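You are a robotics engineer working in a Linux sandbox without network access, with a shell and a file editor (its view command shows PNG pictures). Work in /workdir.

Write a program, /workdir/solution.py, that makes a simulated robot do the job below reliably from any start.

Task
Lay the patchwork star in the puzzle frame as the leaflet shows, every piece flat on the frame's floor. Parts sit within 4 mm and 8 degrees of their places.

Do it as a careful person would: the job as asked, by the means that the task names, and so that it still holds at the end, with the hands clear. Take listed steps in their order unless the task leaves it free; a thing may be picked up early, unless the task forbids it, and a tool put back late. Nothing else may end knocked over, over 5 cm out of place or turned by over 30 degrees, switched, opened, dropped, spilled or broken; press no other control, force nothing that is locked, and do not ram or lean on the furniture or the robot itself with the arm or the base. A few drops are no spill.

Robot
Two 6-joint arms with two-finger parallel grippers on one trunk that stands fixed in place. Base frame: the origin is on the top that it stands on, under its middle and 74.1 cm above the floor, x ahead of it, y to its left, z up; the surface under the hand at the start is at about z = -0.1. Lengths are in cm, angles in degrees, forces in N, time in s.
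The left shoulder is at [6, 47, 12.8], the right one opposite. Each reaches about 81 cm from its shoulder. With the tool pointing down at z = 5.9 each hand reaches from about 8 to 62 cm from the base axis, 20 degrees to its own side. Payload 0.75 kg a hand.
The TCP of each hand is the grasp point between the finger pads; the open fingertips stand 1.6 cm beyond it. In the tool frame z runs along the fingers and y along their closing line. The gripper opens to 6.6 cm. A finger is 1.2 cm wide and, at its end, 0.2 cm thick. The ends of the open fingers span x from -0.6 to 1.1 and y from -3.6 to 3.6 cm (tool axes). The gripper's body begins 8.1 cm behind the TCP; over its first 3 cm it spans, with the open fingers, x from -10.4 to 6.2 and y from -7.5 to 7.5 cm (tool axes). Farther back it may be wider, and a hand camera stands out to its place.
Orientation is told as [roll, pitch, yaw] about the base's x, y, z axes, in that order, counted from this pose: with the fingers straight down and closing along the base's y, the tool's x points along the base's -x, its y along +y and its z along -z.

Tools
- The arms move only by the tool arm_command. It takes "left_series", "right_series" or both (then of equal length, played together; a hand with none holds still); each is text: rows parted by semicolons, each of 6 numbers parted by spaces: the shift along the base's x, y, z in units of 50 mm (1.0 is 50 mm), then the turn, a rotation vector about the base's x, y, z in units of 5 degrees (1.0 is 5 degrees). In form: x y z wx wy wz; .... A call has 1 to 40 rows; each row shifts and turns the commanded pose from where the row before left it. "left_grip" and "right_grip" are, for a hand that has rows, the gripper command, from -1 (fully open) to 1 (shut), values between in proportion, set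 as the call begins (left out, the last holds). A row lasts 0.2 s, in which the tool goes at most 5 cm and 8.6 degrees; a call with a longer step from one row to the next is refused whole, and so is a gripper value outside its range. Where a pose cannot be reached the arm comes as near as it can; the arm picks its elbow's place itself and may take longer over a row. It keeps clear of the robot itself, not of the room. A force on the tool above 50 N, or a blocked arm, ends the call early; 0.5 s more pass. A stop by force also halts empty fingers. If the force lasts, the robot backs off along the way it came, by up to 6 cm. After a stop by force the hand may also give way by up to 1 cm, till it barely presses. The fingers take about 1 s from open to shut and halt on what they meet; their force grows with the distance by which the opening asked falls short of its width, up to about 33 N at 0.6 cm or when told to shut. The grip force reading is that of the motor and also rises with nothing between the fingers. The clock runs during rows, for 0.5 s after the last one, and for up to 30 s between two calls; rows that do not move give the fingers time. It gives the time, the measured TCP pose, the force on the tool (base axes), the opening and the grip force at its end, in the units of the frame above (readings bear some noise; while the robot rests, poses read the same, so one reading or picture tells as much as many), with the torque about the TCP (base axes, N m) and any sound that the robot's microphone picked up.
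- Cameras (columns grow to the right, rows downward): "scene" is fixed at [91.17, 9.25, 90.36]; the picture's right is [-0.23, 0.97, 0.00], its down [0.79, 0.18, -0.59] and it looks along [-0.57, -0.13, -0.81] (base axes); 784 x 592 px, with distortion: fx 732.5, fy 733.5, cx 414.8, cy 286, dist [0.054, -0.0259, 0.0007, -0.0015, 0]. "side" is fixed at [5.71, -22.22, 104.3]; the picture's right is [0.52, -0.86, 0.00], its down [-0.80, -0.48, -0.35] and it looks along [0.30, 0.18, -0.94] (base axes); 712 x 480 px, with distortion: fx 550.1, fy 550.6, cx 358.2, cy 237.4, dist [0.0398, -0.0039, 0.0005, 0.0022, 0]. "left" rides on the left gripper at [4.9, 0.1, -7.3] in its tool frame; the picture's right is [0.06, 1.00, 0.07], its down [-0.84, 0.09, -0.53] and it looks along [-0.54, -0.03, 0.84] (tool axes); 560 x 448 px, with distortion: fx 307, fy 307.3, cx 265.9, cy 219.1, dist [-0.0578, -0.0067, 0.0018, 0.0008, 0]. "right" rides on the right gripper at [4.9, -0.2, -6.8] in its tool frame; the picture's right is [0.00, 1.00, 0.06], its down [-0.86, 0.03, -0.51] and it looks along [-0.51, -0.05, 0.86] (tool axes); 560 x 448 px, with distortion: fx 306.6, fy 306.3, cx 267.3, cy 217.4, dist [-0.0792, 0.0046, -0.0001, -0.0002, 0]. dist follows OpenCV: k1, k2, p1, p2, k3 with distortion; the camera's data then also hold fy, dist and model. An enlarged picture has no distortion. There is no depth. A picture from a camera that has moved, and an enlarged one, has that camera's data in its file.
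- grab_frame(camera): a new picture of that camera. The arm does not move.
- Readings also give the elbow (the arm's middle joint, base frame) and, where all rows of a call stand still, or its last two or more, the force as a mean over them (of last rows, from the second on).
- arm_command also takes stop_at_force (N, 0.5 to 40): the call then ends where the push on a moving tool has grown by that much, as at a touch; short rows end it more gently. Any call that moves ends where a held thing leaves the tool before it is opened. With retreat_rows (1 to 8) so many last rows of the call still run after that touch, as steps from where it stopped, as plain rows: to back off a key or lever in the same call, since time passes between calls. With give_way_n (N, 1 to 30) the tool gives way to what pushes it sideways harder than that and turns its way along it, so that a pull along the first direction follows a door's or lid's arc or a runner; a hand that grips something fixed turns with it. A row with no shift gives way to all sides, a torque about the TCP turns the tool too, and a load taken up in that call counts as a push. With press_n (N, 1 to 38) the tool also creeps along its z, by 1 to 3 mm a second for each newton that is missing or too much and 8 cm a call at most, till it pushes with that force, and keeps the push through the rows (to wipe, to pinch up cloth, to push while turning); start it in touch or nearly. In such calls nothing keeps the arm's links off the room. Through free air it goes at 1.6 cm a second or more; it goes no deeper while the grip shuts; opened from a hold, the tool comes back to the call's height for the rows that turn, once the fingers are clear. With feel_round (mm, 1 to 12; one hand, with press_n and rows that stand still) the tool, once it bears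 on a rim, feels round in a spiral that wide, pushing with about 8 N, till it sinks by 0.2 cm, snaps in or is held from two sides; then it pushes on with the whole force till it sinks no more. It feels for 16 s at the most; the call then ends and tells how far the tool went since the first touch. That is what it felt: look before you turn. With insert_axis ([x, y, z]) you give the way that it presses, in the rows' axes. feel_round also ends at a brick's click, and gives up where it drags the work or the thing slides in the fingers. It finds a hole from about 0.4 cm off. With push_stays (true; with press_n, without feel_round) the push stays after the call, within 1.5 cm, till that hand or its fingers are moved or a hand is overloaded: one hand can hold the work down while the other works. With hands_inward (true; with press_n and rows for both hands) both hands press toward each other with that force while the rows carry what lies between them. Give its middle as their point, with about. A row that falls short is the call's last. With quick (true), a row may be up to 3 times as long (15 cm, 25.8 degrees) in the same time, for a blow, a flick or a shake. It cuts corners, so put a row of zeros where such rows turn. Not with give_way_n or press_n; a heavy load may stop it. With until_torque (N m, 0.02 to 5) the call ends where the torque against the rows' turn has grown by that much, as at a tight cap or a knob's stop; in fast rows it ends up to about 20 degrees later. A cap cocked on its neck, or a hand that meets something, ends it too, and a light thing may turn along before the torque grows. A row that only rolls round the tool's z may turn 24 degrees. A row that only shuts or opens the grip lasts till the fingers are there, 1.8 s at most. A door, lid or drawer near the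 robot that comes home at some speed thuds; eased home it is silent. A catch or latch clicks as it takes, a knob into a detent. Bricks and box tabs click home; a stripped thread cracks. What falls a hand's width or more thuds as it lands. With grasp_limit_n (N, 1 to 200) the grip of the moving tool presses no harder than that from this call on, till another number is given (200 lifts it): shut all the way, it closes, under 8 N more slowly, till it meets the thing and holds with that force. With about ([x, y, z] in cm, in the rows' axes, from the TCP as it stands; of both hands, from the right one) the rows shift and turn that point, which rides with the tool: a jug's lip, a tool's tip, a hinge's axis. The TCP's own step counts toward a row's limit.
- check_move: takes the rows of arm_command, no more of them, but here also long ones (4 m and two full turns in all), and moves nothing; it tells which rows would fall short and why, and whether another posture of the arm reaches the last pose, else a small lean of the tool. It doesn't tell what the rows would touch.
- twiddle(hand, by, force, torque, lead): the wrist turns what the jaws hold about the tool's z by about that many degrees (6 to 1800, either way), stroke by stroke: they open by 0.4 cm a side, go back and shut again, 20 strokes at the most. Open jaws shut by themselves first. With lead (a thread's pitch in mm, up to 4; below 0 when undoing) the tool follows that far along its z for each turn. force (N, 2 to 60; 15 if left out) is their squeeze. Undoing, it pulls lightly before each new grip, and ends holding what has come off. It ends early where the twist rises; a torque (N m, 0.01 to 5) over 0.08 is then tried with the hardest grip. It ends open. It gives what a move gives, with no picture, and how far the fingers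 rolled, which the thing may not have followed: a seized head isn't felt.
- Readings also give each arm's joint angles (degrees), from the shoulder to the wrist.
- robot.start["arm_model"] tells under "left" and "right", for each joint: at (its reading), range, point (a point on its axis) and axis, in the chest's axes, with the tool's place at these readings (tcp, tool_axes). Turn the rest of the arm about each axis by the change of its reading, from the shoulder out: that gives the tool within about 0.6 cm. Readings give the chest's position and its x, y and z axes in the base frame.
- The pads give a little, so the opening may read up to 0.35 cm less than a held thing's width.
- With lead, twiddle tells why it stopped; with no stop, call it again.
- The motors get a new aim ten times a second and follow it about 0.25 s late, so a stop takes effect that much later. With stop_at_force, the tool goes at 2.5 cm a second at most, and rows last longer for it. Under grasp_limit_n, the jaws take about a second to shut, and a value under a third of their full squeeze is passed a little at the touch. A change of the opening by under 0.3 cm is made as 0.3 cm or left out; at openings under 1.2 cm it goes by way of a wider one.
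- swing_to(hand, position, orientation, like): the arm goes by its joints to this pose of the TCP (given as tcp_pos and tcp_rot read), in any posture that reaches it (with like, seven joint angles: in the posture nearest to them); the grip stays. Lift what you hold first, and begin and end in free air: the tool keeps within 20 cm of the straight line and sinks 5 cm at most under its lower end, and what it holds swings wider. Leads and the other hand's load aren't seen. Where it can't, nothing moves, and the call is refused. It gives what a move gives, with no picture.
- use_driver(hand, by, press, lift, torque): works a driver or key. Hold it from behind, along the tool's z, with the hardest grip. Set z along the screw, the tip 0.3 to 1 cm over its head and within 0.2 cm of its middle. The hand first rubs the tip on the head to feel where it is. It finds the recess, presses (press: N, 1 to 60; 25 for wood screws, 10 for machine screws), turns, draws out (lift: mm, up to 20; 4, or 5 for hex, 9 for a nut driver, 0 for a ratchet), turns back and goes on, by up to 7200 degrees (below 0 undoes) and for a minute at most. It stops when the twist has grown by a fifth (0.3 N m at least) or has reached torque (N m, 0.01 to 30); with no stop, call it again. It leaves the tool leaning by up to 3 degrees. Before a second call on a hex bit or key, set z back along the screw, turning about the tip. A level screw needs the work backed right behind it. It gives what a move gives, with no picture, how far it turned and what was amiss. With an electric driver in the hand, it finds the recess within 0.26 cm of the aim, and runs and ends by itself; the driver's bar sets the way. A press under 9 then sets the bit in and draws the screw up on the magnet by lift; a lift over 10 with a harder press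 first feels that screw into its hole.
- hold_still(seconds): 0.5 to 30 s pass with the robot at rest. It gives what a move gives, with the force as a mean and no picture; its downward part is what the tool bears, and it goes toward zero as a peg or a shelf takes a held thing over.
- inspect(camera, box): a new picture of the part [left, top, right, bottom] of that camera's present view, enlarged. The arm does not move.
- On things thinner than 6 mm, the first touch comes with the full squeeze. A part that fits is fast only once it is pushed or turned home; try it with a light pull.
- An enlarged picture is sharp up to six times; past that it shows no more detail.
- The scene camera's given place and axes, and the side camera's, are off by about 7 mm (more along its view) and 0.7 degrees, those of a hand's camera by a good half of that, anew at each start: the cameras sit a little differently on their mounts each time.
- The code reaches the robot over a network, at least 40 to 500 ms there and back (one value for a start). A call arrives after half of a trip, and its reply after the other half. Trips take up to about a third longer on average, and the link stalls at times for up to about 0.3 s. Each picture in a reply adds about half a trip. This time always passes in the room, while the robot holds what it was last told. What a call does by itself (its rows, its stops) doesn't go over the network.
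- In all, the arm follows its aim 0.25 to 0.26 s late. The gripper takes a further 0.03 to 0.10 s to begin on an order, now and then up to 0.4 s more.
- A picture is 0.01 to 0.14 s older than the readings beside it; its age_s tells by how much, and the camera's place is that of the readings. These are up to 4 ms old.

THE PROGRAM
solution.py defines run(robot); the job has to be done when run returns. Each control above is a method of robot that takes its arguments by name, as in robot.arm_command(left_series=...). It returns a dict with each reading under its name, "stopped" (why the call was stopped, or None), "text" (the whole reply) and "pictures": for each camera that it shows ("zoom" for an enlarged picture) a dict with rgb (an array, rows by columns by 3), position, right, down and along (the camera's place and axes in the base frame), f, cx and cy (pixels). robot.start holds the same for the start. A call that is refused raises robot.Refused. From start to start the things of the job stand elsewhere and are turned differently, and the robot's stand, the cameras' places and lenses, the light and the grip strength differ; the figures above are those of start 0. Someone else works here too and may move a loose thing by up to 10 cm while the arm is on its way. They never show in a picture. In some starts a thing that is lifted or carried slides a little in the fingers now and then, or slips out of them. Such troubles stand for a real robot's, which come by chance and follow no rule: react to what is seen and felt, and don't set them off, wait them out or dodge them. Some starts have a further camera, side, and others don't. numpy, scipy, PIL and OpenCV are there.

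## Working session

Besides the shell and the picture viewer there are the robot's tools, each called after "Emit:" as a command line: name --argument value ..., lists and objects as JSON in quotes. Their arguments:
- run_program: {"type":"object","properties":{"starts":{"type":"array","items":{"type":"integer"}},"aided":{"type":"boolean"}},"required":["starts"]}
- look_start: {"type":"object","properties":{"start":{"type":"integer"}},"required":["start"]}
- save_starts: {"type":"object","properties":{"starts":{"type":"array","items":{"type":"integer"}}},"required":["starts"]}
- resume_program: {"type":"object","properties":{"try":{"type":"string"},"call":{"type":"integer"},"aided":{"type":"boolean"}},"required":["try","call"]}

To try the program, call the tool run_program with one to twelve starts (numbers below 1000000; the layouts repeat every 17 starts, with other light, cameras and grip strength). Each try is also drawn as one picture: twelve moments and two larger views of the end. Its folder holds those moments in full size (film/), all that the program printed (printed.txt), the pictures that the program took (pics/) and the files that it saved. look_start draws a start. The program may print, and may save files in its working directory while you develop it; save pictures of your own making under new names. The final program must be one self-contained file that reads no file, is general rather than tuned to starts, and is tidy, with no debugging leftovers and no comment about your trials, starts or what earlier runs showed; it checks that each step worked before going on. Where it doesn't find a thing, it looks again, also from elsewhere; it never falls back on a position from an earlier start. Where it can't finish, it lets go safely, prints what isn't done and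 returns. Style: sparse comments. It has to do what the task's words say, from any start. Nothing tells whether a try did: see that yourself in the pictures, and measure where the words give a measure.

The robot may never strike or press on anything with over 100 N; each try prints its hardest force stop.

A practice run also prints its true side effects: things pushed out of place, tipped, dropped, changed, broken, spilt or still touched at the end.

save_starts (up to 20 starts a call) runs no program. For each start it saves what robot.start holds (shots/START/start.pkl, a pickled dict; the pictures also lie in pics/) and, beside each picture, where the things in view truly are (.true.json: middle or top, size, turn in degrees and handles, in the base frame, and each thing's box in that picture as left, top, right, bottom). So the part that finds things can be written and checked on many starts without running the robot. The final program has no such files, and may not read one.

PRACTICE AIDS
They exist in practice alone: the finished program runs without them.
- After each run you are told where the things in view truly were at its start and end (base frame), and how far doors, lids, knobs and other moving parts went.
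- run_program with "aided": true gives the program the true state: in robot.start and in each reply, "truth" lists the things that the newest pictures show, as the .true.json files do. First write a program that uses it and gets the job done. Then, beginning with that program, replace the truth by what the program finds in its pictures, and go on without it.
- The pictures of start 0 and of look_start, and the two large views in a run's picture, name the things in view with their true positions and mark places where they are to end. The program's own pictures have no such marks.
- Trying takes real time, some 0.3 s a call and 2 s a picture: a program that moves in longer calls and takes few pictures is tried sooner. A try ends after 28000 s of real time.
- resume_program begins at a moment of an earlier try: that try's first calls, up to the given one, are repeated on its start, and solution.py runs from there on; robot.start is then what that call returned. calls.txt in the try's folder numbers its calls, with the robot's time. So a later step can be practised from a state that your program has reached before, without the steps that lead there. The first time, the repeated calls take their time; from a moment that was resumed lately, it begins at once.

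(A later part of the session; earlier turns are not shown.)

```bash
cd /workdir && cat src/c_find.py src/d_arm.py
```

```text
class Grid:
    """A level raster over part of the table."""

    def __init__(self, low, high, step):
        self.low, self.step = np.array(low), step
        self.points = np.stack(np.meshgrid(*[np.arange(a, b, step) for a, b in zip(low, high)], indexing="ij"), -1)

    def at(self, field, points):
        index = np.rint((points[..., :2] - self.low) / self.step).astype(np.int32)
        return field[np.clip(index[..., 0], 0, field.shape[0] - 1), np.clip(index[..., 1], 0, field.shape[1] - 1)]

    def redraw(self, view, z):
        """The view's colours on the raster at this height, and where it shows them."""
        points = np.dstack([self.points, np.full(self.points.shape[:2], z)])
        seen = view.shows(points) & (view.slant(points) < 52 * DEG)
        return view.colours(sample(view.rgb, view.project(points))), seen

    def matches(self, centres, yaws, patterns, least, apart, most):
        """The best places and yaws for weighted patterns of points, each looked up in its own field."""
        if not len(centres):
            return []
        scores = np.array([sum(self.at(field, centres[:, None] + points @ about("z", yaw)[:2, :2].T).mean(1)
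                               for field, points in patterns) for yaw in yaws])
        best, found = scores.max(0), []
        while best.max() > least and len(found) < most:
            index = best.argmax()
            found.append((best[index], *centres[index], yaws[scores[:, index].argmax()]))
            best[norm(centres - centres[index]) < apart] = least
        return found


def grid_under(view, z, step):
    eye = view.pose[:3, 3]
    return Grid(eye[:2] - 1.3 * (eye[2] - z), eye[:2] + 1.3 * (eye[2] - z), step)


def frame_guesses(view, z, cell, scales):
    """Likely poses of the frame, best first."""
    grid = grid_under(view, z, 0.3)
    colour, seen = grid.redraw(view, z)
    wood = cv2.GaussianBlur(((likeness(colour, "frame") - 0.3) * seen).astype(np.float32), (0, 0), 1)
    centres = grid.points[::3, ::3][ndimage.maximum_filter(seen, 41)[::3, ::3]]
    found = []
    for scale in scales:
        wall, inside, outside = (rim_points(square(half), 0, 9, 0.05) * cell * scale for half in (2.22, 1.75, 2.75))
        patterns = (wood, wall), (-0.4 * np.maximum(wood, 0), inside), (-0.6 * np.maximum(wood, 0), outside)
        found += grid.matches(centres, np.radians(np.arange(0, 90, 5)), patterns, 0.1, cell, 3)
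    return [flat(x, y, z, yaw) for _, x, y, yaw in sorted(found, reverse=True)[:4]]


def piece_guesses(view, z, cell, kinds):
    """Likely kinds and poses of pieces whose top faces are near this height."""
    grid = grid_under(view, z, 0.17)
    colour, seen = grid.redraw(view, z - THICKNESS * cell / 2)
    knob = 0.6 * likeness(colour, "knob")
    for kind in kinds:
        like = (likeness(colour, kind) * seen).astype(np.float32)
        if kind == "white":
            around = cv2.blur(like * colour[..., 0], (65, 65)) / (cv2.blur(like, (65, 65)) + 1e-4)
            like *= ramp(colour[..., 0] - around, -0.02, 0.14)
        body = Body(kind, None)
        outline = body.outline * cell
        dense = cv2.blur(like, (int(0.7 * cell / grid.step),) * 2) > 0.25
        inner = np.r_[rim_points(outline * 0.8, 0, 6, 0.05), rim_points(outline * 0.5, 0, 3, 0.15)]
        patterns = (np.where(seen, np.maximum(like, knob), 0.4), inner), (-0.7 * like, rim_points(outline, 0.5, 6, 0.05))
        for _, x, y, yaw in grid.matches(grid.points[::2, ::2][dense[::2, ::2]], np.arange(0, body.period, 9 * DEG),
                                         patterns, 0.4, 0.5 * norm(outline).max(), COUNTS[kind] + 3):
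            yield kind, flat(x, y, z, yaw)


def coloured_right(view, body, cell):
    """Whether the picture has the colours of a piece's face and knob where they belong."""
    found = []
    for kind, points in ((body.kind, raised(rim_points(body.outline * 0.75, 0, 8))),
                         ("knob", raised(circle(KNOB_RADIUS / 2), KNOB_HEIGHT * 0.85))):
        points = apply(body.pose, points * cell)
        rgb = sample(view.rgb, view.project(points))[view.shows(points)]
        colours, glare = view.colours(rgb), rgb[:, 0] > 245
        if not len(rgb) or np.maximum(likeness(colours, kind), glare).mean() < 0.4:
            return False
        found.append(np.median(colours, 0))
    return norm(found[0] - found[1]) > 0.12


class Room:
    """Where the table is bare, and how deep any other place lies in what may stand tall."""

    HEIGHT = 29

    def __init__(self):
        self.grid = Grid((-10, -80), (85, 80), 0.3)
        self.table = np.zeros(self.grid.points.shape[:2], bool)
        self.low = self.table.copy()
        self.depth = np.maximum(np.abs(self.grid.points[..., 0] - 30) - 22, -10)

    def near(self, body, cell, margin):
        normals, offsets = sides(body.footprint(cell))
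        return (self.grid.points @ normals.T - offsets).max(-1) < margin

    def add(self, views, z, frame, pieces, cell):
        """Takes even areas of the colour round the frame for the table, and those round the pieces for low as well."""
        by_frame = self.near(frame, cell, 4) & ~self.near(frame, cell, 1.5)
        self.low |= np.any([self.near(body, cell, 2) for body in [frame, *pieces]], 0)
        areas, tints = [], []
        for view in views:
            colour, seen = self.grid.redraw(view, z)
            slope = norm(np.concatenate(np.gradient(cv2.GaussianBlur(colour, (0, 0), 1) * [1, 2, 2], axis=(0, 1)), -1))
            labels = ndimage.label(ndimage.binary_erosion(seen & (slope < 0.035), iterations=2))[0]
            tints.append(colour[by_frame & (labels > 0), 1:])
            for label in np.flatnonzero(np.bincount(labels.ravel()) > 60)[1:]:
                areas.append((labels == label, colour[labels == label, 1:].mean(0)))
        table_tint = np.median(np.vstack(tints), 0)
        for area, tint in areas * 4:
            if norm(tint - table_tint) < 0.05 and (area.sum() > 1000 or (area & self.low).sum() > 40):
                self.table |= area
            if (area & (self.table | self.low)).sum() > 40:
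                self.low |= area
        grown = ndimage.distance_transform_edt(~self.low) * self.grid.step < 5
        inward = ndimage.distance_transform_edt(grown) - ndimage.distance_transform_edt(~grown)
        self.depth = 4 - inward * self.grid.step

    def rules_out(self, place):
        return self.low.any() and self.grid.at(self.depth, place[:3, 3]) > 1

    def intrusion(self, points):
        return np.where(points[..., 2] < self.HEIGHT, self.grid.at(self.depth, points), -10).max(-1)

    def bare_spots(self, bodies, cell, radius):
        bare = self.table & ~np.any([self.near(body, cell, 1) for body in bodies], 0)
        return self.grid.points[::10, ::10][ndimage.distance_transform_edt(bare)[::10, ::10] * self.grid.step > radius]


def read_leaflet(view):
    """The slots of the star that the leaflet's drawings show, or None if none can be made out."""
    tints = {"green": (-0.1, -0.3, 0.3), "white": (0.4, 0, 0), "red": (-0.1, 0.5, 0.2), "blue": (-0.15, -0.15, -0.4),
             "yellow": (0.1, 0.2, 0.7)}
    choices = star("red", "blue"), star("blue", "red")
    points = np.vstack([apply(slot.place, raised(OUTLINES[slot.kind] * 0.5))[:, :2] for slot in choices[0]])
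    expected = np.array([[tints[slot.kind] for slot in slots for _ in OUTLINES[slot.kind]] for slots in choices])
    expected = unit((expected - expected.mean(1, keepdims=True)).reshape(2, -1))
    colour = (view.colours() * [0.5, 1, 1]).astype(np.float32)
    turned = np.vstack([scale * points @ about("z", np.radians(np.arange(0, 90, 3)))[:, :2, :2] for scale in (0.95, 1.05)])
    best = np.zeros(2)
    for level in (0.2, 0.3, 0.45, 0.6, 0.8):
        yellow = ndimage.binary_opening((colour[..., 2] - np.abs(colour[..., 1] - 0.15)) * view.clear > level, iterations=2)
        for contour in cv2.findContours(yellow.astype(np.uint8), cv2.RETR_EXTERNAL, cv2.CHAIN_APPROX_NONE)[0]:
            m = cv2.moments(contour)
            if m["m00"] < 150:
                continue
            stretch = np.linalg.cholesky(np.array([[m["mu20"], m["mu11"]], [m["mu11"], m["mu02"]]]) * 3 / m["m00"])
            found = sample(colour, turned * [1, -1] @ stretch.T + np.array([m["m10"], m["m01"]]) / m["m00"])
            best = np.maximum(best, (unit((found - found.mean(1, keepdims=True)).reshape(len(found), -1)) @ expected.T).max(0))
    return choices[best.argmax()] if best.max() > 0.75 and np.ptp(best) > 0.15 else None


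def tool_axes(yaw, lean=0.0):
    """Fingers down, closing across the yaw direction and leaning along it."""
    return about("z", yaw) @ about("y", -lean) @ TOOL_DOWN


def eased(count):
    return (1 - np.cos(np.linspace(0, np.pi, count + 1)[1:])) / 2


class Chain:
    """Closed-form kinematics of waist, shoulder, elbow and a three-axis wrist."""

    JOINTS = [0, 1, 3, 4, 5, 6]
    COMFORT = np.radians([[-150, 150], [-90, 66], [32, 180], [-60, 60], [25, 120], [-165, 165]])

    def __init__(self, model, chest):
        at = np.radians(model["at"])[self.JOINTS]
        points, axes = np.array(model["point"])[self.JOINTS], np.array(model["axis"])[self.JOINTS]
        tool = Rotation.from_matrix(np.array(model["tool_axes"]).T).as_matrix()
        upper, fore = points[2] - points[1], points[4] - points[2]
        heading = np.arctan2(-axes[1, 0], axes[1, 1])
        dips = [np.arctan2(-link[2], link @ about("z", heading)[:, 0]) for link in (upper, fore)]
        limits = np.radians(model["range"])[self.JOINTS]
        self.low = np.maximum(limits[:, 0] + 5 * DEG, self.COMFORT[:, 0])
        self.high = np.minimum(limits[:, 1] - 5 * DEG, self.COMFORT[:, 1])
        self.shoulder = points[1] + chest
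        self.links = norm(upper), norm(fore)
        self.hand = tool.T @ (model["tcp"] - points[4])
        self.signs = np.sign([axes[0, 2], 1, 1, axes[3] @ fore, 1, axes[5] @ tool[:, 2]])
        self.zero = np.r_[[heading, dips[0], dips[1] - dips[0]] - (self.signs * at)[:3], 0, 0, 0]
        self.flange = np.eye(3)
        self.flange = self.forward(at)[:3, :3].T @ tool

    def hinges(self, joints):
        """The axis of each joint, a point on it, and the tool's pose."""
        axes, points, point, turned = [], [], self.shoulder, np.eye(3)
        for axis, angle, length in zip("zyyxyx", self.signs * joints + self.zero, (0, *self.links, 0, 0, 0)):
            axes.append(turned[:, "xyz".index(axis)])
            points.append(point)
            turned = turned @ about(axis, angle)
            point = point + turned[:, 0] * length
        turned = turned @ self.flange
        return np.array(axes), np.array(points), pose(point + turned @ self.hand, turned)

    def forward(self, joints):
        return self.hinges(joints)[2]

    def wrist(self, tool):
        return tool[..., :3, 3] - tool[..., :3, :3] @ self.hand - self.shoulder

    def joints(self, tool):
        x, y, z = np.moveaxis(self.wrist(tool), -1, 0)
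        a, b = self.links
        bend = np.arccos(np.clip((x * x + y * y + z * z - a * a - b * b) / (2 * a * b), -1, 1))
        heading = np.arctan2(y, x)
        dip = np.arctan2(-z, np.hypot(x, y)) - np.arctan2(b * np.sin(bend), a + b * np.cos(bend))
        r = about("y", -dip - bend) @ about("z", -heading) @ tool[..., :3, :3] @ self.flange.T
        angles = np.stack([heading, dip, bend, np.arctan2(r[..., 1, 0], -r[..., 2, 0]),
                           np.arccos(np.clip(r[..., 0, 0], -1, 1)), np.arctan2(r[..., 0, 1], r[..., 0, 2])], -1)
        return wrap((angles - self.zero) * self.signs)

    def strain(self, tool):
        """Zero in easy postures, about one at a joint's limit and infinite beyond it."""
        joints = self.joints(tool)
        room = np.minimum(joints - self.low, self.high - joints)
        return np.where(room < 0, np.inf, ramp(room, 20 * DEG, 0) ** 2).sum(-1)

    def arc(self, start, end, pace=3.0):
        """Tool poses that swing the wrist round the shoulder, keeping a held piece level."""
        ends = []
        for tool in (start, end):
            wrist = self.wrist(tool)
            heading, yaw = np.arctan2(wrist[1], wrist[0]), yaw_of(tool[:3, :3] @ TOOL_DOWN)
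            roll = -self.signs[5] * self.joints(tool)[5]
            tilt = turn_of(about("z", -yaw) @ tool[:3, :3] @ TOOL_DOWN)
            ends.append(np.r_[heading, norm(wrist[:2]), wrist[2], heading + roll + wrap(yaw - heading - roll), tilt])
        change = ends[1] - ends[0]
        length = norm(change[:3] * [max(ends[0][1], ends[1][1]), 1, 1]) + 20 * norm(change[4:]) + 8 * abs(change[3])
        count = int(np.pi / 2 * max(length / pace, norm(change[3:]) / (2.3 * DEG * pace))) + 3
        path = []
        for heading, radius, height, yaw, *tilt in ends[0] + eased(count)[:, None] * change:
            axes = about("z", yaw) @ turn(tilt) @ TOOL_DOWN
            path.append(pose(self.shoulder + about("z", heading) @ [radius, 0, height] + axes @ self.hand, axes))


class HandCamera:
    """A hand camera's seat on the tool, its white balance and the part of its picture that the fingers hide."""

    # A finger's silhouette in the tool's axes, with y counted outward from its pad.
    FINGER = np.array([[1.46, 1.41, -1.5], [0.8, 0.15, 1.6], [0.8, 0, 1.6], [-0.21, 0, 1.6], [-1.3, 0.26, -2.0]])

    def __init__(self, pictures, readings, opening):
        views = [View(picture) for picture in pictures]
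        seats = [inverse(reading) @ view.pose for reading, view in zip(readings, views)]
        self.told_seat = stepped(seats[0], np.mean([step_between(seats[0], seat) for seat in seats], 0))
        for view in views:
            view.pose = self.told_seat
        shift = np.zeros(3)
        for span, count, width in ((0.9, 19, 3.0), (0.16, 17, 1.2)):
            trials = shift + np.stack(np.meshgrid(*[np.linspace(-span, span, count)] * 3), -1).reshape(-1, 3)
            shift = trials[np.argmax(self._contrast(views, opening, trials, width) - 0.02 * norm(trials) ** 2)]
        self.seat = shifted(self.told_seat, shift)
        self.grey = self._grey(views)
        rows, columns = views[0].clear.shape
        pixels = np.stack(np.meshgrid(np.arange(columns), np.arange(rows)), -1).reshape(-1, 2)
        self.rays = unit(views[0].rays(pixels)).reshape(rows, columns, 3).astype(np.float32)

    def _fingers(self, opening):
        return [(side, (self.FINGER + [0, opening / 2, 0]) * [1, side, 1]) for side in (-1, 1)]

    def _contrast(self, views, opening, shifts, width):
        """How much darker the pictures are inside the fingers' outline than outside, for each shift of the seat."""
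        lights, contrasts = [np.log(view.rgb.max(-1) + 15) for view in views], []
        for side, outline in self._fingers(opening):
            for a, b, count in zip(outline, outline[1:], (12, 3, 7, 12)):
                points = a + np.linspace(0.12, 0.88, count)[:, None] * (b - a) - shifts[:, None]
                pixels = views[0].project(points)
                along = unit(views[0].project(points + 0.01 * (b - a)) - pixels)
                out = side * width * along @ np.array([[0.0, 1], [-1, 0]])
                steps = np.tanh([(sample(light, pixels + out) - sample(light, pixels - out)) / 0.6 for light in lights])
                contrasts.append(np.maximum(steps, -0.5 * steps).mean(0))
        return np.hstack(contrasts).mean(1)

    @staticmethod
    def _grey(views):
        colours = np.vstack([view.colours(cv2.blur(view.rgb, (4, 4))[::4, ::4]).reshape(-1, 3) for view in views])
        tints, grey = colours[colours[:, 0] > 4, 1:], np.array([0.07, 0.1])
        for _ in range(30):
            grey = np.average(tints, 0, np.exp(-norm((tints - grey) / [0.03, 0.06]) ** 2 / 2) + 1e-12)
        return np.r_[0, grey]

    def clear(self, opening):
        clear = self.rays[..., 0] > -2.2 * self.rays[..., 2]
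        for side, outline in self._fingers(opening):
            corners = np.r_[outline[:1] + [0, side, 0], outline] - self.seat[:3, 3]
            planes = side * unit(np.cross(corners[:-1], corners[1:]))
            beyond = self.rays @ planes.T.astype(np.float32) > 0.014
            clear &= beyond[..., -1] | beyond[..., 0] & beyond[..., 1:].any(-1)
        return clear


class Arm:
    """Moves one arm by its readings, corrected by the errors that the calibration has found."""

    # Likely errors: joint angles, their effect on place alone, the tool's seat, the base, and a passing rest.
    PASSING = np.r_[[0.08] * 3, [0.2 * DEG] * 3]
    ERRORS = np.r_[np.radians([0.7, 1, 1, 3, 3, 3, 0.3, 0.3, 0.3, 1.2, 1.2, 0.1]), [0.25] * 3, [0.7 * DEG] * 3,
                   [0.2] * 3, PASSING]
    BACKLASH = np.radians([0.15, 0.55, 0.25, 0.08, 0.08, 0.1])
    JERK = np.radians([0.05, 0.12, 0.2, 0.15, 0.15, 0.15])
    OPEN = 6.6

    def __init__(self, robot, side):
        self.robot, self.side = robot, side
        self.chain = Chain(robot.start["arm_model"][side], np.array(robot.start["chest position"]))
        self.errors = np.zeros(len(self.ERRORS))
        self.play = np.zeros(6)
        self._note(robot.start)
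        self.camera = HandCamera([robot.start["pictures"][side]], [self.read], self.opening)
        self.aim = pose(self.read[:3, 3], TOOL_DOWN)

    def _note(self, reply):
        angles = Rotation.from_euler("xyz", reply[self.side + "_tcp_rot"], degrees=True)
        self.read = pose(reply[self.side + "_tcp_pos"], angles.as_matrix() @ TOOL_DOWN)
        self.opening = reply[self.side + "_opening"]
        self.pressing = reply[self.side + "_wrist_force"][2] > 4.5

    def effects(self, read):
        """How each error shifts and turns the tool."""
        axes, points, _ = self.chain.hinges(self.chain.joints(read))
        levers, none = np.cross(axes, read[:3, 3] - points).T, np.zeros((3, 6))
        seat = np.kron(np.eye(2), read[:3, :3])
        return np.hstack([np.block([[levers, levers], [axes.T, none]]), seat, np.eye(6, 3), np.eye(6)])

    def corrected(self, read):
        return stepped(read, self.effects(read) @ self.errors)

    @property
    def pose(self):
        return self.corrected(self.read)

    def reading_at(self, goal):
        read = goal
        for _ in range(4):
            read = stepped(goal, -self.effects(read) @ self.errors)
        return read

    def _command(self, rows, **options):
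        series = ";".join(" ".join(f"{value:.5f}" for value in row / np.repeat([5, 5 * DEG], 3)) for row in rows)
        reply = self.robot.arm_command(**{self.side + "_series": series}, **options)
        self._note(reply)
        return reply["stopped"]

    def follow(self, changes):
        """Turns the joints row by row, taking up the play of those that move and slackening the others."""
        joints, aims = self.chain.joints(self.aim), [self.aim]
        for change in changes:
            play = np.clip(self.play + change / (0.1 * DEG), -1, 1) * (change != 0)
            joints, self.play = joints + change + self.BACKLASH * (play - self.play), play
            last = aims[-1]
            step = step_between(last, self.chain.forward(joints))
            parts = int(max(norm(step[:3]) / 4.8, norm(step[3:]) / (8.3 * DEG))) + 1
            aims += [stepped(last, step * (part + 1) / parts) for part in range(parts)]
        for first in range(0, len(aims) - 1, 40):
            chunk = aims[first:first + 41]
            stopped = self._command([step_between(a, b) for a, b in zip(chunk, chunk[1:])])
            self.aim = self.read if stopped else chunk[-1]
            if stopped:
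                raise Trouble(f"the {self.side} arm was stopped: {stopped}")

    def trace(self, path):
        self.follow(wrap(np.diff(self.chain.joints(np.array([self.read, *path])), axis=0)))

    def swing(self, goal, pace=3.0):
        self.trace(self.chain.arc(self.read, self.reading_at(goal), pace))

    def glide(self, goal, pace=0.6):
        step = step_between(self.read, self.reading_at(goal))
        count = int(np.pi / 2 * max(norm(step[:3]), 15 * norm(step[3:])) / pace) + 2
        self.trace([stepped(self.read, share * step) for share in eased(count)])

    def inch(self, goal, tolerance):
        """One step toward the goal with as few joints as will do, since each that moves may jerk."""
        miss = step_between(self.pose, goal) / tolerance
        effects = self.effects(self.read)[:, :6] * self.chain.signs / tolerance[:, None]
        options = []
        for used in list(product((0, 1), repeat=6))[1:]:
            part = effects * used
            change = np.linalg.solve(part.T @ part + np.eye(6) / (3 * DEG) ** 2, part.T @ miss)
            options.append((norm(miss - part @ change) ** 2 + ((part * self.JERK) ** 2).sum(), change))
        change = min(options, key=itemgetter(0))[1]
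        count = int(np.abs(change).max() / (0.5 * DEG)) + 2
        self.follow([change / count] * count)

    def amiss(self, goal, tolerance):
        miss = np.abs(step_between(self.pose, goal)) / tolerance
        return np.repeat([norm(miss[:2]), miss[2], norm(miss[3:5]), miss[5]], [2, 1, 2, 1]) > 1

    def settle(self, goal, tolerance, tries=12):
        """Inches up to the goal, but no deeper than where the hand bears on something."""
        for left in range(tries, -1, -1):
            if self.pressing:
                goal = shifted(goal, UP * max(self.pose[2, 3] + 0.1 - goal[2, 3], 0))
            amiss = self.amiss(goal, tolerance)
            if not amiss.any():
                return True
            if left:
                self.inch(goal, np.where(amiss, 0.6, 1) * tolerance)
        return False

    def grip(self, opening):
        self._command(np.zeros((7, 6)), **{self.side + "_grip": 1 - 2 * opening / self.OPEN})

    def picture(self):
        return self.robot.grab_frame(camera=self.side)["pictures"][self.side]

    def view_of(self, picture):
        view = View(picture, self.camera.grey)
        view.read = view.pose @ inverse(self.camera.told_seat)
        view.pose = self.corrected(view.read) @ self.camera.seat
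        view.clear *= self.camera.clear(self.opening)
        return view

    def look(self):
        view = self.view_of(self.picture())
        self.read = view.read
        return view
```

```bash
cd /workdir && cat src/e_scene.py src/f_plan.py
```

```text
class Scene:
    """The frame and the pieces as last seen. Each sight of the frame also calibrates the arm, by a Kalman filter
    whose state is both arms' errors, the frame's place and yaw, and the size of a cell."""

    def __init__(self, arms):
        self.arms = arms
        self.room = Room()
        self.cell = 4.5
        self.frame = None
        self.pieces = []
        self.lost_at = {}
        self.cov = np.diag(np.r_[Arm.ERRORS, Arm.ERRORS, 0, 0, 1.0, 0, 0.06] ** 2)
        self.sighted_from = {arm: arm.read for arm in arms}

    @property
    def table_z(self):
        return self.frame.pose[2, 3] - FRAME_HEIGHT * self.cell if self.frame else 0.0

    def place_of(self, slot, shift=np.zeros(3)):
        return self.frame.pose @ pose((slot.place[:3, 3] + shift) * self.cell, slot.place[:3, :3])

    def in_frame(self, place):
        return np.abs(apply(inverse(self.frame.pose), place[:3, 3])[:2]).max() < FRAME_OUTER * self.cell

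    def frame_doubt(self, shift, yaw):
        return np.diag(np.r_[np.zeros(len(self.cov) - 5), shift, shift, 0, yaw * DEG, 0] ** 2)

    def sight_frame(self, arm, view, guess=None):
        """Fits the frame and what lies in it, where it was or at a guess. False if the picture disagrees."""
        end = (self.arms.index(arm) + 1) * len(Arm.ERRORS)
        moved = step_between(self.sighted_from[arm], arm.read)
        keep, fresh = np.ones(len(self.cov)), np.zeros(len(self.cov))
        keep[end - 6:end] = np.exp(-0.03 - norm(moved[:3]) / 15 - norm(moved[3:]))
        fresh[end - 6:end] = Arm.PASSING ** 2
        cov = self.cov * np.outer(keep, keep) + np.diag(fresh * (1 - keep ** 2))
        frame = Body("frame", self.frame.pose if guess is None else guess)
        if guess is not None:
            cov += self.frame_doubt(3, 6)
        laid = {piece: Body(piece.kind, frame.pose @ inverse(self.frame.pose) @ piece.pose)
                for piece in self.pieces if self.in_frame(piece.pose)}

        tool, middle = arm.pose[:3, 3], frame.pose[:3, 3]
        slopes = np.zeros((6, len(cov)))
        slopes[:, end - len(Arm.ERRORS):end] = arm.effects(arm.read)
        slopes[:3, -5:] = -np.c_[np.eye(3), np.cross(UP, tool - middle), view.pose[:3, 3] - middle]
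        slopes[5, -2] = -1
        doubt = slopes @ cov @ slopes.T
        fitted = copy(view)
        spreads = {frame: np.zeros((6, 6))} | {body: spread_of(0.05, 0.01, 0.2, 1) for body in laid.values()}
        reach = (30, 12, 4) if np.trace(doubt) > 0.2 else (14, 4)
        edges, remaining = fit(fitted, spreads, [], self.cell, reach, np.linalg.cholesky(doubt), tool)
        good = np.concatenate([edge.good for edge in edges.values()])
        if good.sum() < 30 or max(good.mean(), edges[frame].support() * (edges[frame].sides_found() > 3)) < 0.65:
            return False
        if guess is not None and edges[frame].sides_found() < 5:
            return False

        gain = cov @ slopes.T @ np.linalg.inv(doubt)
        self.cov = cov - gain @ (doubt - remaining) @ gain.T
        into, cell = inverse(frame.pose), self.cell
        seen = into @ fitted.pose
        arm.errors[-6:] *= keep[end - 1]
        for _ in range(3):
            camera = frame.pose @ pose(seen[:3, 3] * self.cell / cell, seen[:3, :3])
            change = gain @ step_between(arm.pose, camera @ inverse(arm.camera.seat))
            for each, part in zip(self.arms, change[:-5].reshape(2, -1)):
                each.errors += part
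            frame.pose = stepped(frame.pose, np.r_[change[-5:-2], UP * change[-2]])
            self.cell *= 1 + change[-1]
        for piece, body in laid.items():
            piece.pose = frame.pose @ inverse(self.frame.pose) @ piece.pose
        self.frame, self.sighted_from[arm], view.pose = frame, arm.read, arm.pose @ arm.camera.seat
        return True

    def spot_frame(self, arm, view):
        """Looks for the frame anywhere in the picture."""
        if self.frame and self.sight_frame(arm, view):
            return True
        scales = (1,) if self.pieces else (0.92, 1, 1.08)
        for guess in frame_guesses(view, self.table_z + FRAME_HEIGHT * self.cell, self.cell, scales):
            if self.frame:
                before = yaw_of(self.frame.pose)
                guess = flat(*guess[:3, 3], before + wrap(yaw_of(guess) - before, np.pi / 2))
            if self.sight_frame(arm, view, guess):
                return True
        return False

    def resting_height(self, place):
        if self.in_frame(place):
            return self.frame.pose[2, 3] + (THICKNESS - FRAME_DEPTH) * self.cell
        return self.table_z + THICKNESS * self.cell + 0.3

    def around(self, piece):
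        return [self.frame, *(other for other in self.pieces if other is not piece)]

    def measure(self, view, piece):
        """The pose of a piece near where it is thought to be, lying flat if that fits the picture; else None."""
        guess, others = piece.pose, self.around(piece)
        level = flat(*guess[:2, 3], self.resting_height(guess), yaw_of(guess))
        spread = spread_of(0.5, 0.02, 0.2, 10) if self.in_frame(guess) else spread_of(0.5, 0.4, 0.8, 10)
        best = refit(view, piece.kind, level, others, self.cell, spread, 0.7)
        unmoved = self.in_frame(guess) and piece in self.pieces and norm(best.body.pose[:3, 3] - guess[:3, 3]) < 0.15
        for start, spread, doubt in ((level, spread, 1.5), (guess, spread_of(0.5, 0.5, 12, 10), 0.8)):
            if best.support() < (0.6 if unmoved else 0.85):
                other = refit(view, piece.kind, start, others, self.cell, spread, doubt)
                if other.support() > best.support() + 0.12:
                    best = other
        plain = best.support() > 0.72 and best.sides_found() > 2 and coloured_right(view, best.body, self.cell)
        return best.body.pose if best.share > 0.52 and (plain or unmoved and best.support() > 0.6) else None

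    def visibility(self, view, piece):
        knob = apply(piece.pose, [UP * KNOB_HEIGHT * self.cell])
        if view.slant(knob)[0] > 50 * DEG or not view.shows(knob)[0]:
            return 0
        return Edges(view, piece, [self.frame, *self.pieces], self.cell, 1).share

    def update(self, view, kinds=()):
        """Measures the pieces in plain sight, forgets those that are gone and looks for the missing ones.
        Returns the pieces that it saw."""
        seen = []
        for piece in list(self.pieces):
            distance, share = norm(piece.pose[:3, 3] - view.pose[:3, 3]), self.visibility(view, piece)
            if share < 0.55 or distance > 1.4 * piece.seen_from:
                continue
            found = self.measure(view, piece)
            if found is not None:
                piece.pose, piece.seen_from, piece.misses = found, distance, 0
                seen.append(piece)
            elif share > 0.7:
                piece.misses += 1 if coloured_right(view, piece, self.cell) else 3
            if piece.misses > 2:
                self.forget(piece)
        wanted = [kind for kind in COUNTS if kind in kinds or self.missing(kind)]
        for kind, guess in piece_guesses(view, self.table_z + 0.35 * self.cell, self.cell, wanted):
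            guess = pose(view.on_level(view.project(guess[None, :3, 3]), self.resting_height(guess))[0], guess[:3, :3])
            found = None if self.taken(kind, guess) else self.measure(view, Body(kind, guess))
            if found is not None and not self.taken(kind, found):
                seen.append(Body(kind, found, norm(found[:3, 3] - view.pose[:3, 3])))
                self.pieces.append(seen[-1])
        return seen

    def forget(self, piece):
        self.pieces.remove(piece)
        self.lost_at[piece.kind] = piece.pose[:3, 3]

    def take_stock(self, views):
        """Keeps the pieces that most views agree on and maps the room round them."""
        for view in views:
            self.update(view, COUNTS)
        votes = Counter(piece for piece, view in product(self.pieces, views)
                        if self.visibility(view, piece) > 0.55 and self.measure(view, piece) is not None)
        self.room.add(views, self.table_z, self.frame, [piece for piece in votes if votes[piece] > 1], self.cell)
        self.pieces = []
        for piece, _ in votes.most_common():
            if self.missing(piece.kind) and not self.room.rules_out(piece.pose):
                self.pieces.append(piece)

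    def taken(self, kind, place):
        """Whether something known is already where a piece seems to be."""
        x, y, z = apply(inverse(self.frame.pose), place[:3, 3]) / self.cell
        in_wall = FRAME_INNER - 0.2 < max(abs(x), abs(y)) < FRAME_OUTER + 0.2 and z < 0.12 - 0.2 * tilt_of(place)
        outline = Body(kind, place).footprint(self.cell)
        return in_wall or self.room.rules_out(place) or any(
            gap_between(outline, piece.footprint(self.cell)) < -0.8 if piece.kind == kind
            else norm(piece.pose[:3, 3] - place[:3, 3]) < 0.3 * self.cell for piece in self.pieces)

    def missing(self, kind):
        return sum(piece.kind == kind for piece in self.pieces) < COUNTS[kind]

    def in_the_way(self, slot, piece):
        outline = Body(slot.kind, self.place_of(slot)).footprint(self.cell)
        return [other for other in self.pieces
                if other is not piece and gap_between(outline, other.footprint(self.cell)) < -0.3]

    def offset(self, piece, slot, shift=np.zeros(3)):
        """How far a piece is from its slot: across, in height, in tilt and in yaw."""
        local = inverse(self.place_of(slot, shift)) @ piece.pose
        return np.abs([norm(local[:2, 3]), local[2, 3], tilt_of(local), wrap(yaw_of(local), piece.period)])

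    def nearly_in(self, piece, slot):
        return (self.offset(piece, slot) < (0.7, 0.3, 4 * DEG, 12 * DEG)).all()

    def occupant(self, slot):
        for piece in self.pieces:
            if piece.kind == slot.kind and (self.offset(piece, slot) < (0.34, 0.15, 2.5 * DEG, 5 * DEG)).all():
                return piece
        return None

    def clearance(self, piece):
        """The gap between a piece and the place of the middle square."""
        return gap_between(piece.footprint(self.cell), Body("yellow", self.frame.pose).footprint(self.cell))

    def entry(self, slot):
        """Where a piece goes down on its way into the slot: amid the room that its neighbours leave."""
        steps = np.linspace(-1, 1, 9)
        trials = np.array(list(product(steps, steps, steps[::2])))
        places = self.place_of(slot, slot.outward + slot.offset) @ pose(trials * (0.12, 0.12, 0), about("z", trials[:, 2] * DEG))
        outlines = OUTLINES[slot.kind] * self.cell @ np.swapaxes(places[:, :2, :2], 1, 2) + places[:, None, :2, 3]
        gaps = np.full(len(trials), 0.5)
        for piece in self.pieces:
            gaps = np.minimum(gaps, gap_between(outlines, piece.footprint(self.cell)))
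        return places[np.argmax(gaps - 0.03 * norm(trials) ** 2)]

    def home(self, slot):
        return self.place_of(slot, slot.outward) if slot.outward.any() else self.entry(slot)


YAWS = np.radians(np.arange(0, 360, 10))
LEANS = np.radians([0, -10, 10, -20, 20, -28, 30])
PAD = np.array([0.28, 0, 0.9])
GRIP_HEIGHT = 0.26
GRIP_OPENING = 2.5
GRIPPER_BODY = raised(rim_points(np.array([[-10.4, -7.5], [6.5, -7.5], [6.5, 7.5], [-10.4, 7.5]]), 0, 4), -8.1)
Plan = namedtuple("Plan", "cost arm piece grip place slot")


class Planner:
    """Chooses arms, grips, viewpoints and paths."""

    def __init__(self, scene):
        self.scene, self.room = scene, scene.room

    def crowding(self, tools):
        body = GRIPPER_BODY @ np.swapaxes(tools[..., :3, :3], -1, -2) + tools[..., None, :3, 3]
        return 0.5 * np.maximum(self.room.intrusion(body) + 1, 0) ** 2

    def viewpoint(self, arm, target, distance, yaw, slant=0.0):
        """A tool pose that has the target in the free part of the picture, from farther off if need be."""
        axes = tool_axes(yaw + YAWS[:, None], np.radians(np.arange(-20, 51, 10)))
        rays = axes @ unit(np.array([-0.36, 0, 1]))
        farther = np.arange(0, 37, 3).reshape(-1, 1, 1)
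        tools = pose(target - (distance + farther)[..., None] * rays - axes @ arm.camera.seat[:3, 3], axes)
        askew = (np.arccos(-rays[..., 2]) - slant) / 0.6
        cost = (arm.chain.strain(tools) + wrap(YAWS)[:, None] ** 2 + askew ** 2 + 5 * askew ** 4 + 0.6 * farther
                + self.crowding(tools) + np.maximum(self.scene.table_z + 9 - tools[..., 2, 3], 0) * 100)
        if np.isinf(cost.min()):
            raise Trouble("no view of that place is in reach")
        return tools.reshape(-1, 4, 4)[cost.argmin()]

    def path(self, arm, goal):
        """Readings that lead to the goal, bowed away from whatever stands near the way."""
        path = arm.chain.arc(arm.read, arm.reading_at(goal))
        bow = np.sin(np.pi * eased(len(path)))[:, None]
        options = []
        for shift in product((0, -4, 4, -9, 9), (0, -6, 6), (0, 8)):
            tools = shifted(path, bow * shift)
            options.append((self.crowding(tools).max() + np.minimum(arm.chain.strain(tools), 60).mean()
                            + 0.05 * norm(np.multiply(shift, (1, 1, 4))), tools))
        return min(options, key=itemgetter(0))[1]

    def grips(self):
        return pose(UP * GRIP_HEIGHT * self.scene.cell, tool_axes(YAWS[:, None], LEANS)) @ pose(-PAD)

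    def awkwardness(self, arm, piece, tools):
        """The cost of tool poses that hold the piece at one place, from posture and from things close by."""
        cell, middle = self.scene.cell, tools.reshape(-1, 4, 4)[:, :3, 3].mean(0)
        cost = np.maximum(arm.chain.strain(tools), arm.chain.strain(shifted(tools, 6 * UP))) + self.crowding(tools)
        for other in self.scene.pieces:
            if other is not piece and norm(other.pose[:3, 3] - middle) < 6.5:
                knob = apply(other.pose, UP * KNOB_HEIGHT * cell) - tools[..., :3, 3]
                x, y, z = np.einsum("...i,...ij->j...", knob, tools[..., :3, :3])
                depth = np.maximum(1.6 - z, 0)
                room = np.hypot(np.maximum(np.abs(x - PAD[0]) - 0.5 - 0.3 * depth, 0),
                                np.maximum(np.abs(y) - GRIP_OPENING / 2 - 0.15 - 0.41 * depth, 0))
                cost = cost + 12 * np.maximum(KNOB_RADIUS * cell + 0.7 - room, 0) ** 2
        return cost

    def grip_costs(self, arm, piece, place):
        return self.awkwardness(arm, piece, place @ self.grips()) + 0.2 * np.abs(LEANS / 0.35) + 0.4 * (LEANS / 0.35) ** 4

    def places(self, piece, slot):
        return [self.scene.place_of(slot) @ flat(0, 0, 0, yaw) for yaw in np.arange(0, 6, piece.period)]

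    def stops(self, piece):
        """Free places for setting a piece down: on the bare table, or in the middle of the frame."""
        scene, cell = self.scene, self.scene.cell
        others = [other for other in scene.pieces if other is not piece]
        radius = norm(piece.outline).max() * cell
        spots = self.room.bare_spots([scene.frame, *others], cell, radius + 0.5)
        stops = sorted(raised(spots, scene.table_z + THICKNESS * cell), key=lambda stop: abs(stop[1]) + 0.3 * abs(stop[0] - 25))
        middle = np.r_[scene.frame.pose[:2, 3], scene.resting_height(scene.frame.pose)]
        free = all(gap_between(circle(radius, 16) + middle[:2], other.footprint(cell)) > 0.7 for other in others)
        return stops[:60] + [middle] * free

    def direct(self, piece, slot):
        plans = []
        for arm in self.scene.arms:
            taking = self.grip_costs(arm, piece, piece.pose)
            for place in self.places(piece, slot):
                cost = taking + self.grip_costs(arm, piece, place)
                way = 0.01 * norm(place[:3, 3] - piece.pose[:3, 3]) + 0.05 * abs(wrap(yaw_of(place) - yaw_of(piece.pose)))
                plans.append(Plan(cost.min() + way, arm, piece, self.grips().reshape(-1, 4, 4)[cost.argmin()], place, slot))
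        plan = min(plans, key=itemgetter(0))
        return plan._replace(cost=np.inf) if self.scene.in_the_way(slot, piece) else plan

    def by_way_of_a_stop(self, piece, slot):
        """A plan to set the piece down where it can be taken again, turned or by the other arm."""
        arms = self.scene.arms
        turned = (np.arange(len(YAWS))[:, None] + np.arange(len(YAWS))) % len(YAWS)
        taking = {arm: self.grip_costs(arm, piece, piece.pose) for arm in arms}
        laying = {arm: np.min([self.grip_costs(arm, piece, place) for place in self.places(piece, slot)], 0) if slot else 0
                  for arm in arms}
        plans = [Plan(np.inf, None, piece, None, None, None)]
        for stop in self.stops(piece):
            there = {arm: self.grip_costs(arm, piece, pose(stop))[turned] for arm in arms}
            onward = np.min([(there[arm] + laying[arm]).min((1, 2)) for arm in arms], 0)
            way = 0.01 * (norm(stop - piece.pose[:3, 3]) + norm(stop - self.scene.frame.pose[:3, 3]))
            for arm in arms:
                cost = there[arm] + taking[arm] + onward[:, None, None]
                yaw, *grip = np.unravel_index(cost.argmin(), cost.shape)
                plans.append(Plan(cost.min() + way + 2, arm, piece, self.grips()[tuple(grip)], flat(*stop, YAWS[yaw]), None))
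        return min(plans, key=itemgetter(0))

    def next_move(self, pieces, slots):
        """The easiest move of the best pairing of pieces and slots; a piece astray in the frame goes first."""
        for piece, slot in product(pieces, slots):
            if self.scene.nearly_in(piece, slot) and not self.scene.in_the_way(slot, piece):
                pieces, slots = [piece], [slot]
        plans = [[self.direct(piece, slot) for slot in slots] for piece in pieces]
        pairs = zip(*linear_sum_assignment([[min(plan.cost, 5) for plan in row] for row in plans]))
        plan = min((plans[row][column] for row, column in pairs),
                   key=lambda plan: (not self.scene.in_frame(plan.piece.pose), plan.cost))
        blocking = self.scene.in_the_way(plan.slot, plan.piece)
        if blocking:
            plan = self.by_way_of_a_stop(max(blocking, key=lambda piece: piece.pose[2, 3]), None)
        elif plan.cost > 2.5:
            plan = min(plan, self.by_way_of_a_stop(plan.piece, plan.slot), key=itemgetter(0))
        if plan.cost > 55:
            self.scene.forget(plan.piece)
            raise Trouble(f"a {plan.piece.kind} piece or its place is out of reach")
        return plan

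    def onward(self, plan, held, slots):
        """The plan made anew for a piece that is already in the fingers."""
        grip = inverse(held.pose)
        options = [(0, place, slot) for slot in slots if slot.kind == held.kind and not self.scene.in_the_way(slot, held)
                   for place in self.places(held, slot)]
        options += [(4 + 0.01 * abs(stop[1]), flat(*stop, yaw), None) for stop in self.stops(held) for yaw in YAWS[::4]]
        plans = [Plan(cost + self.awkwardness(plan.arm, held, place @ grip), plan.arm, plan.piece, grip, place, slot)
                 for cost, place, slot in options]
        return min([plan._replace(cost=20, place=plan.piece.pose, slot=None), *plans], key=itemgetter(0))
```

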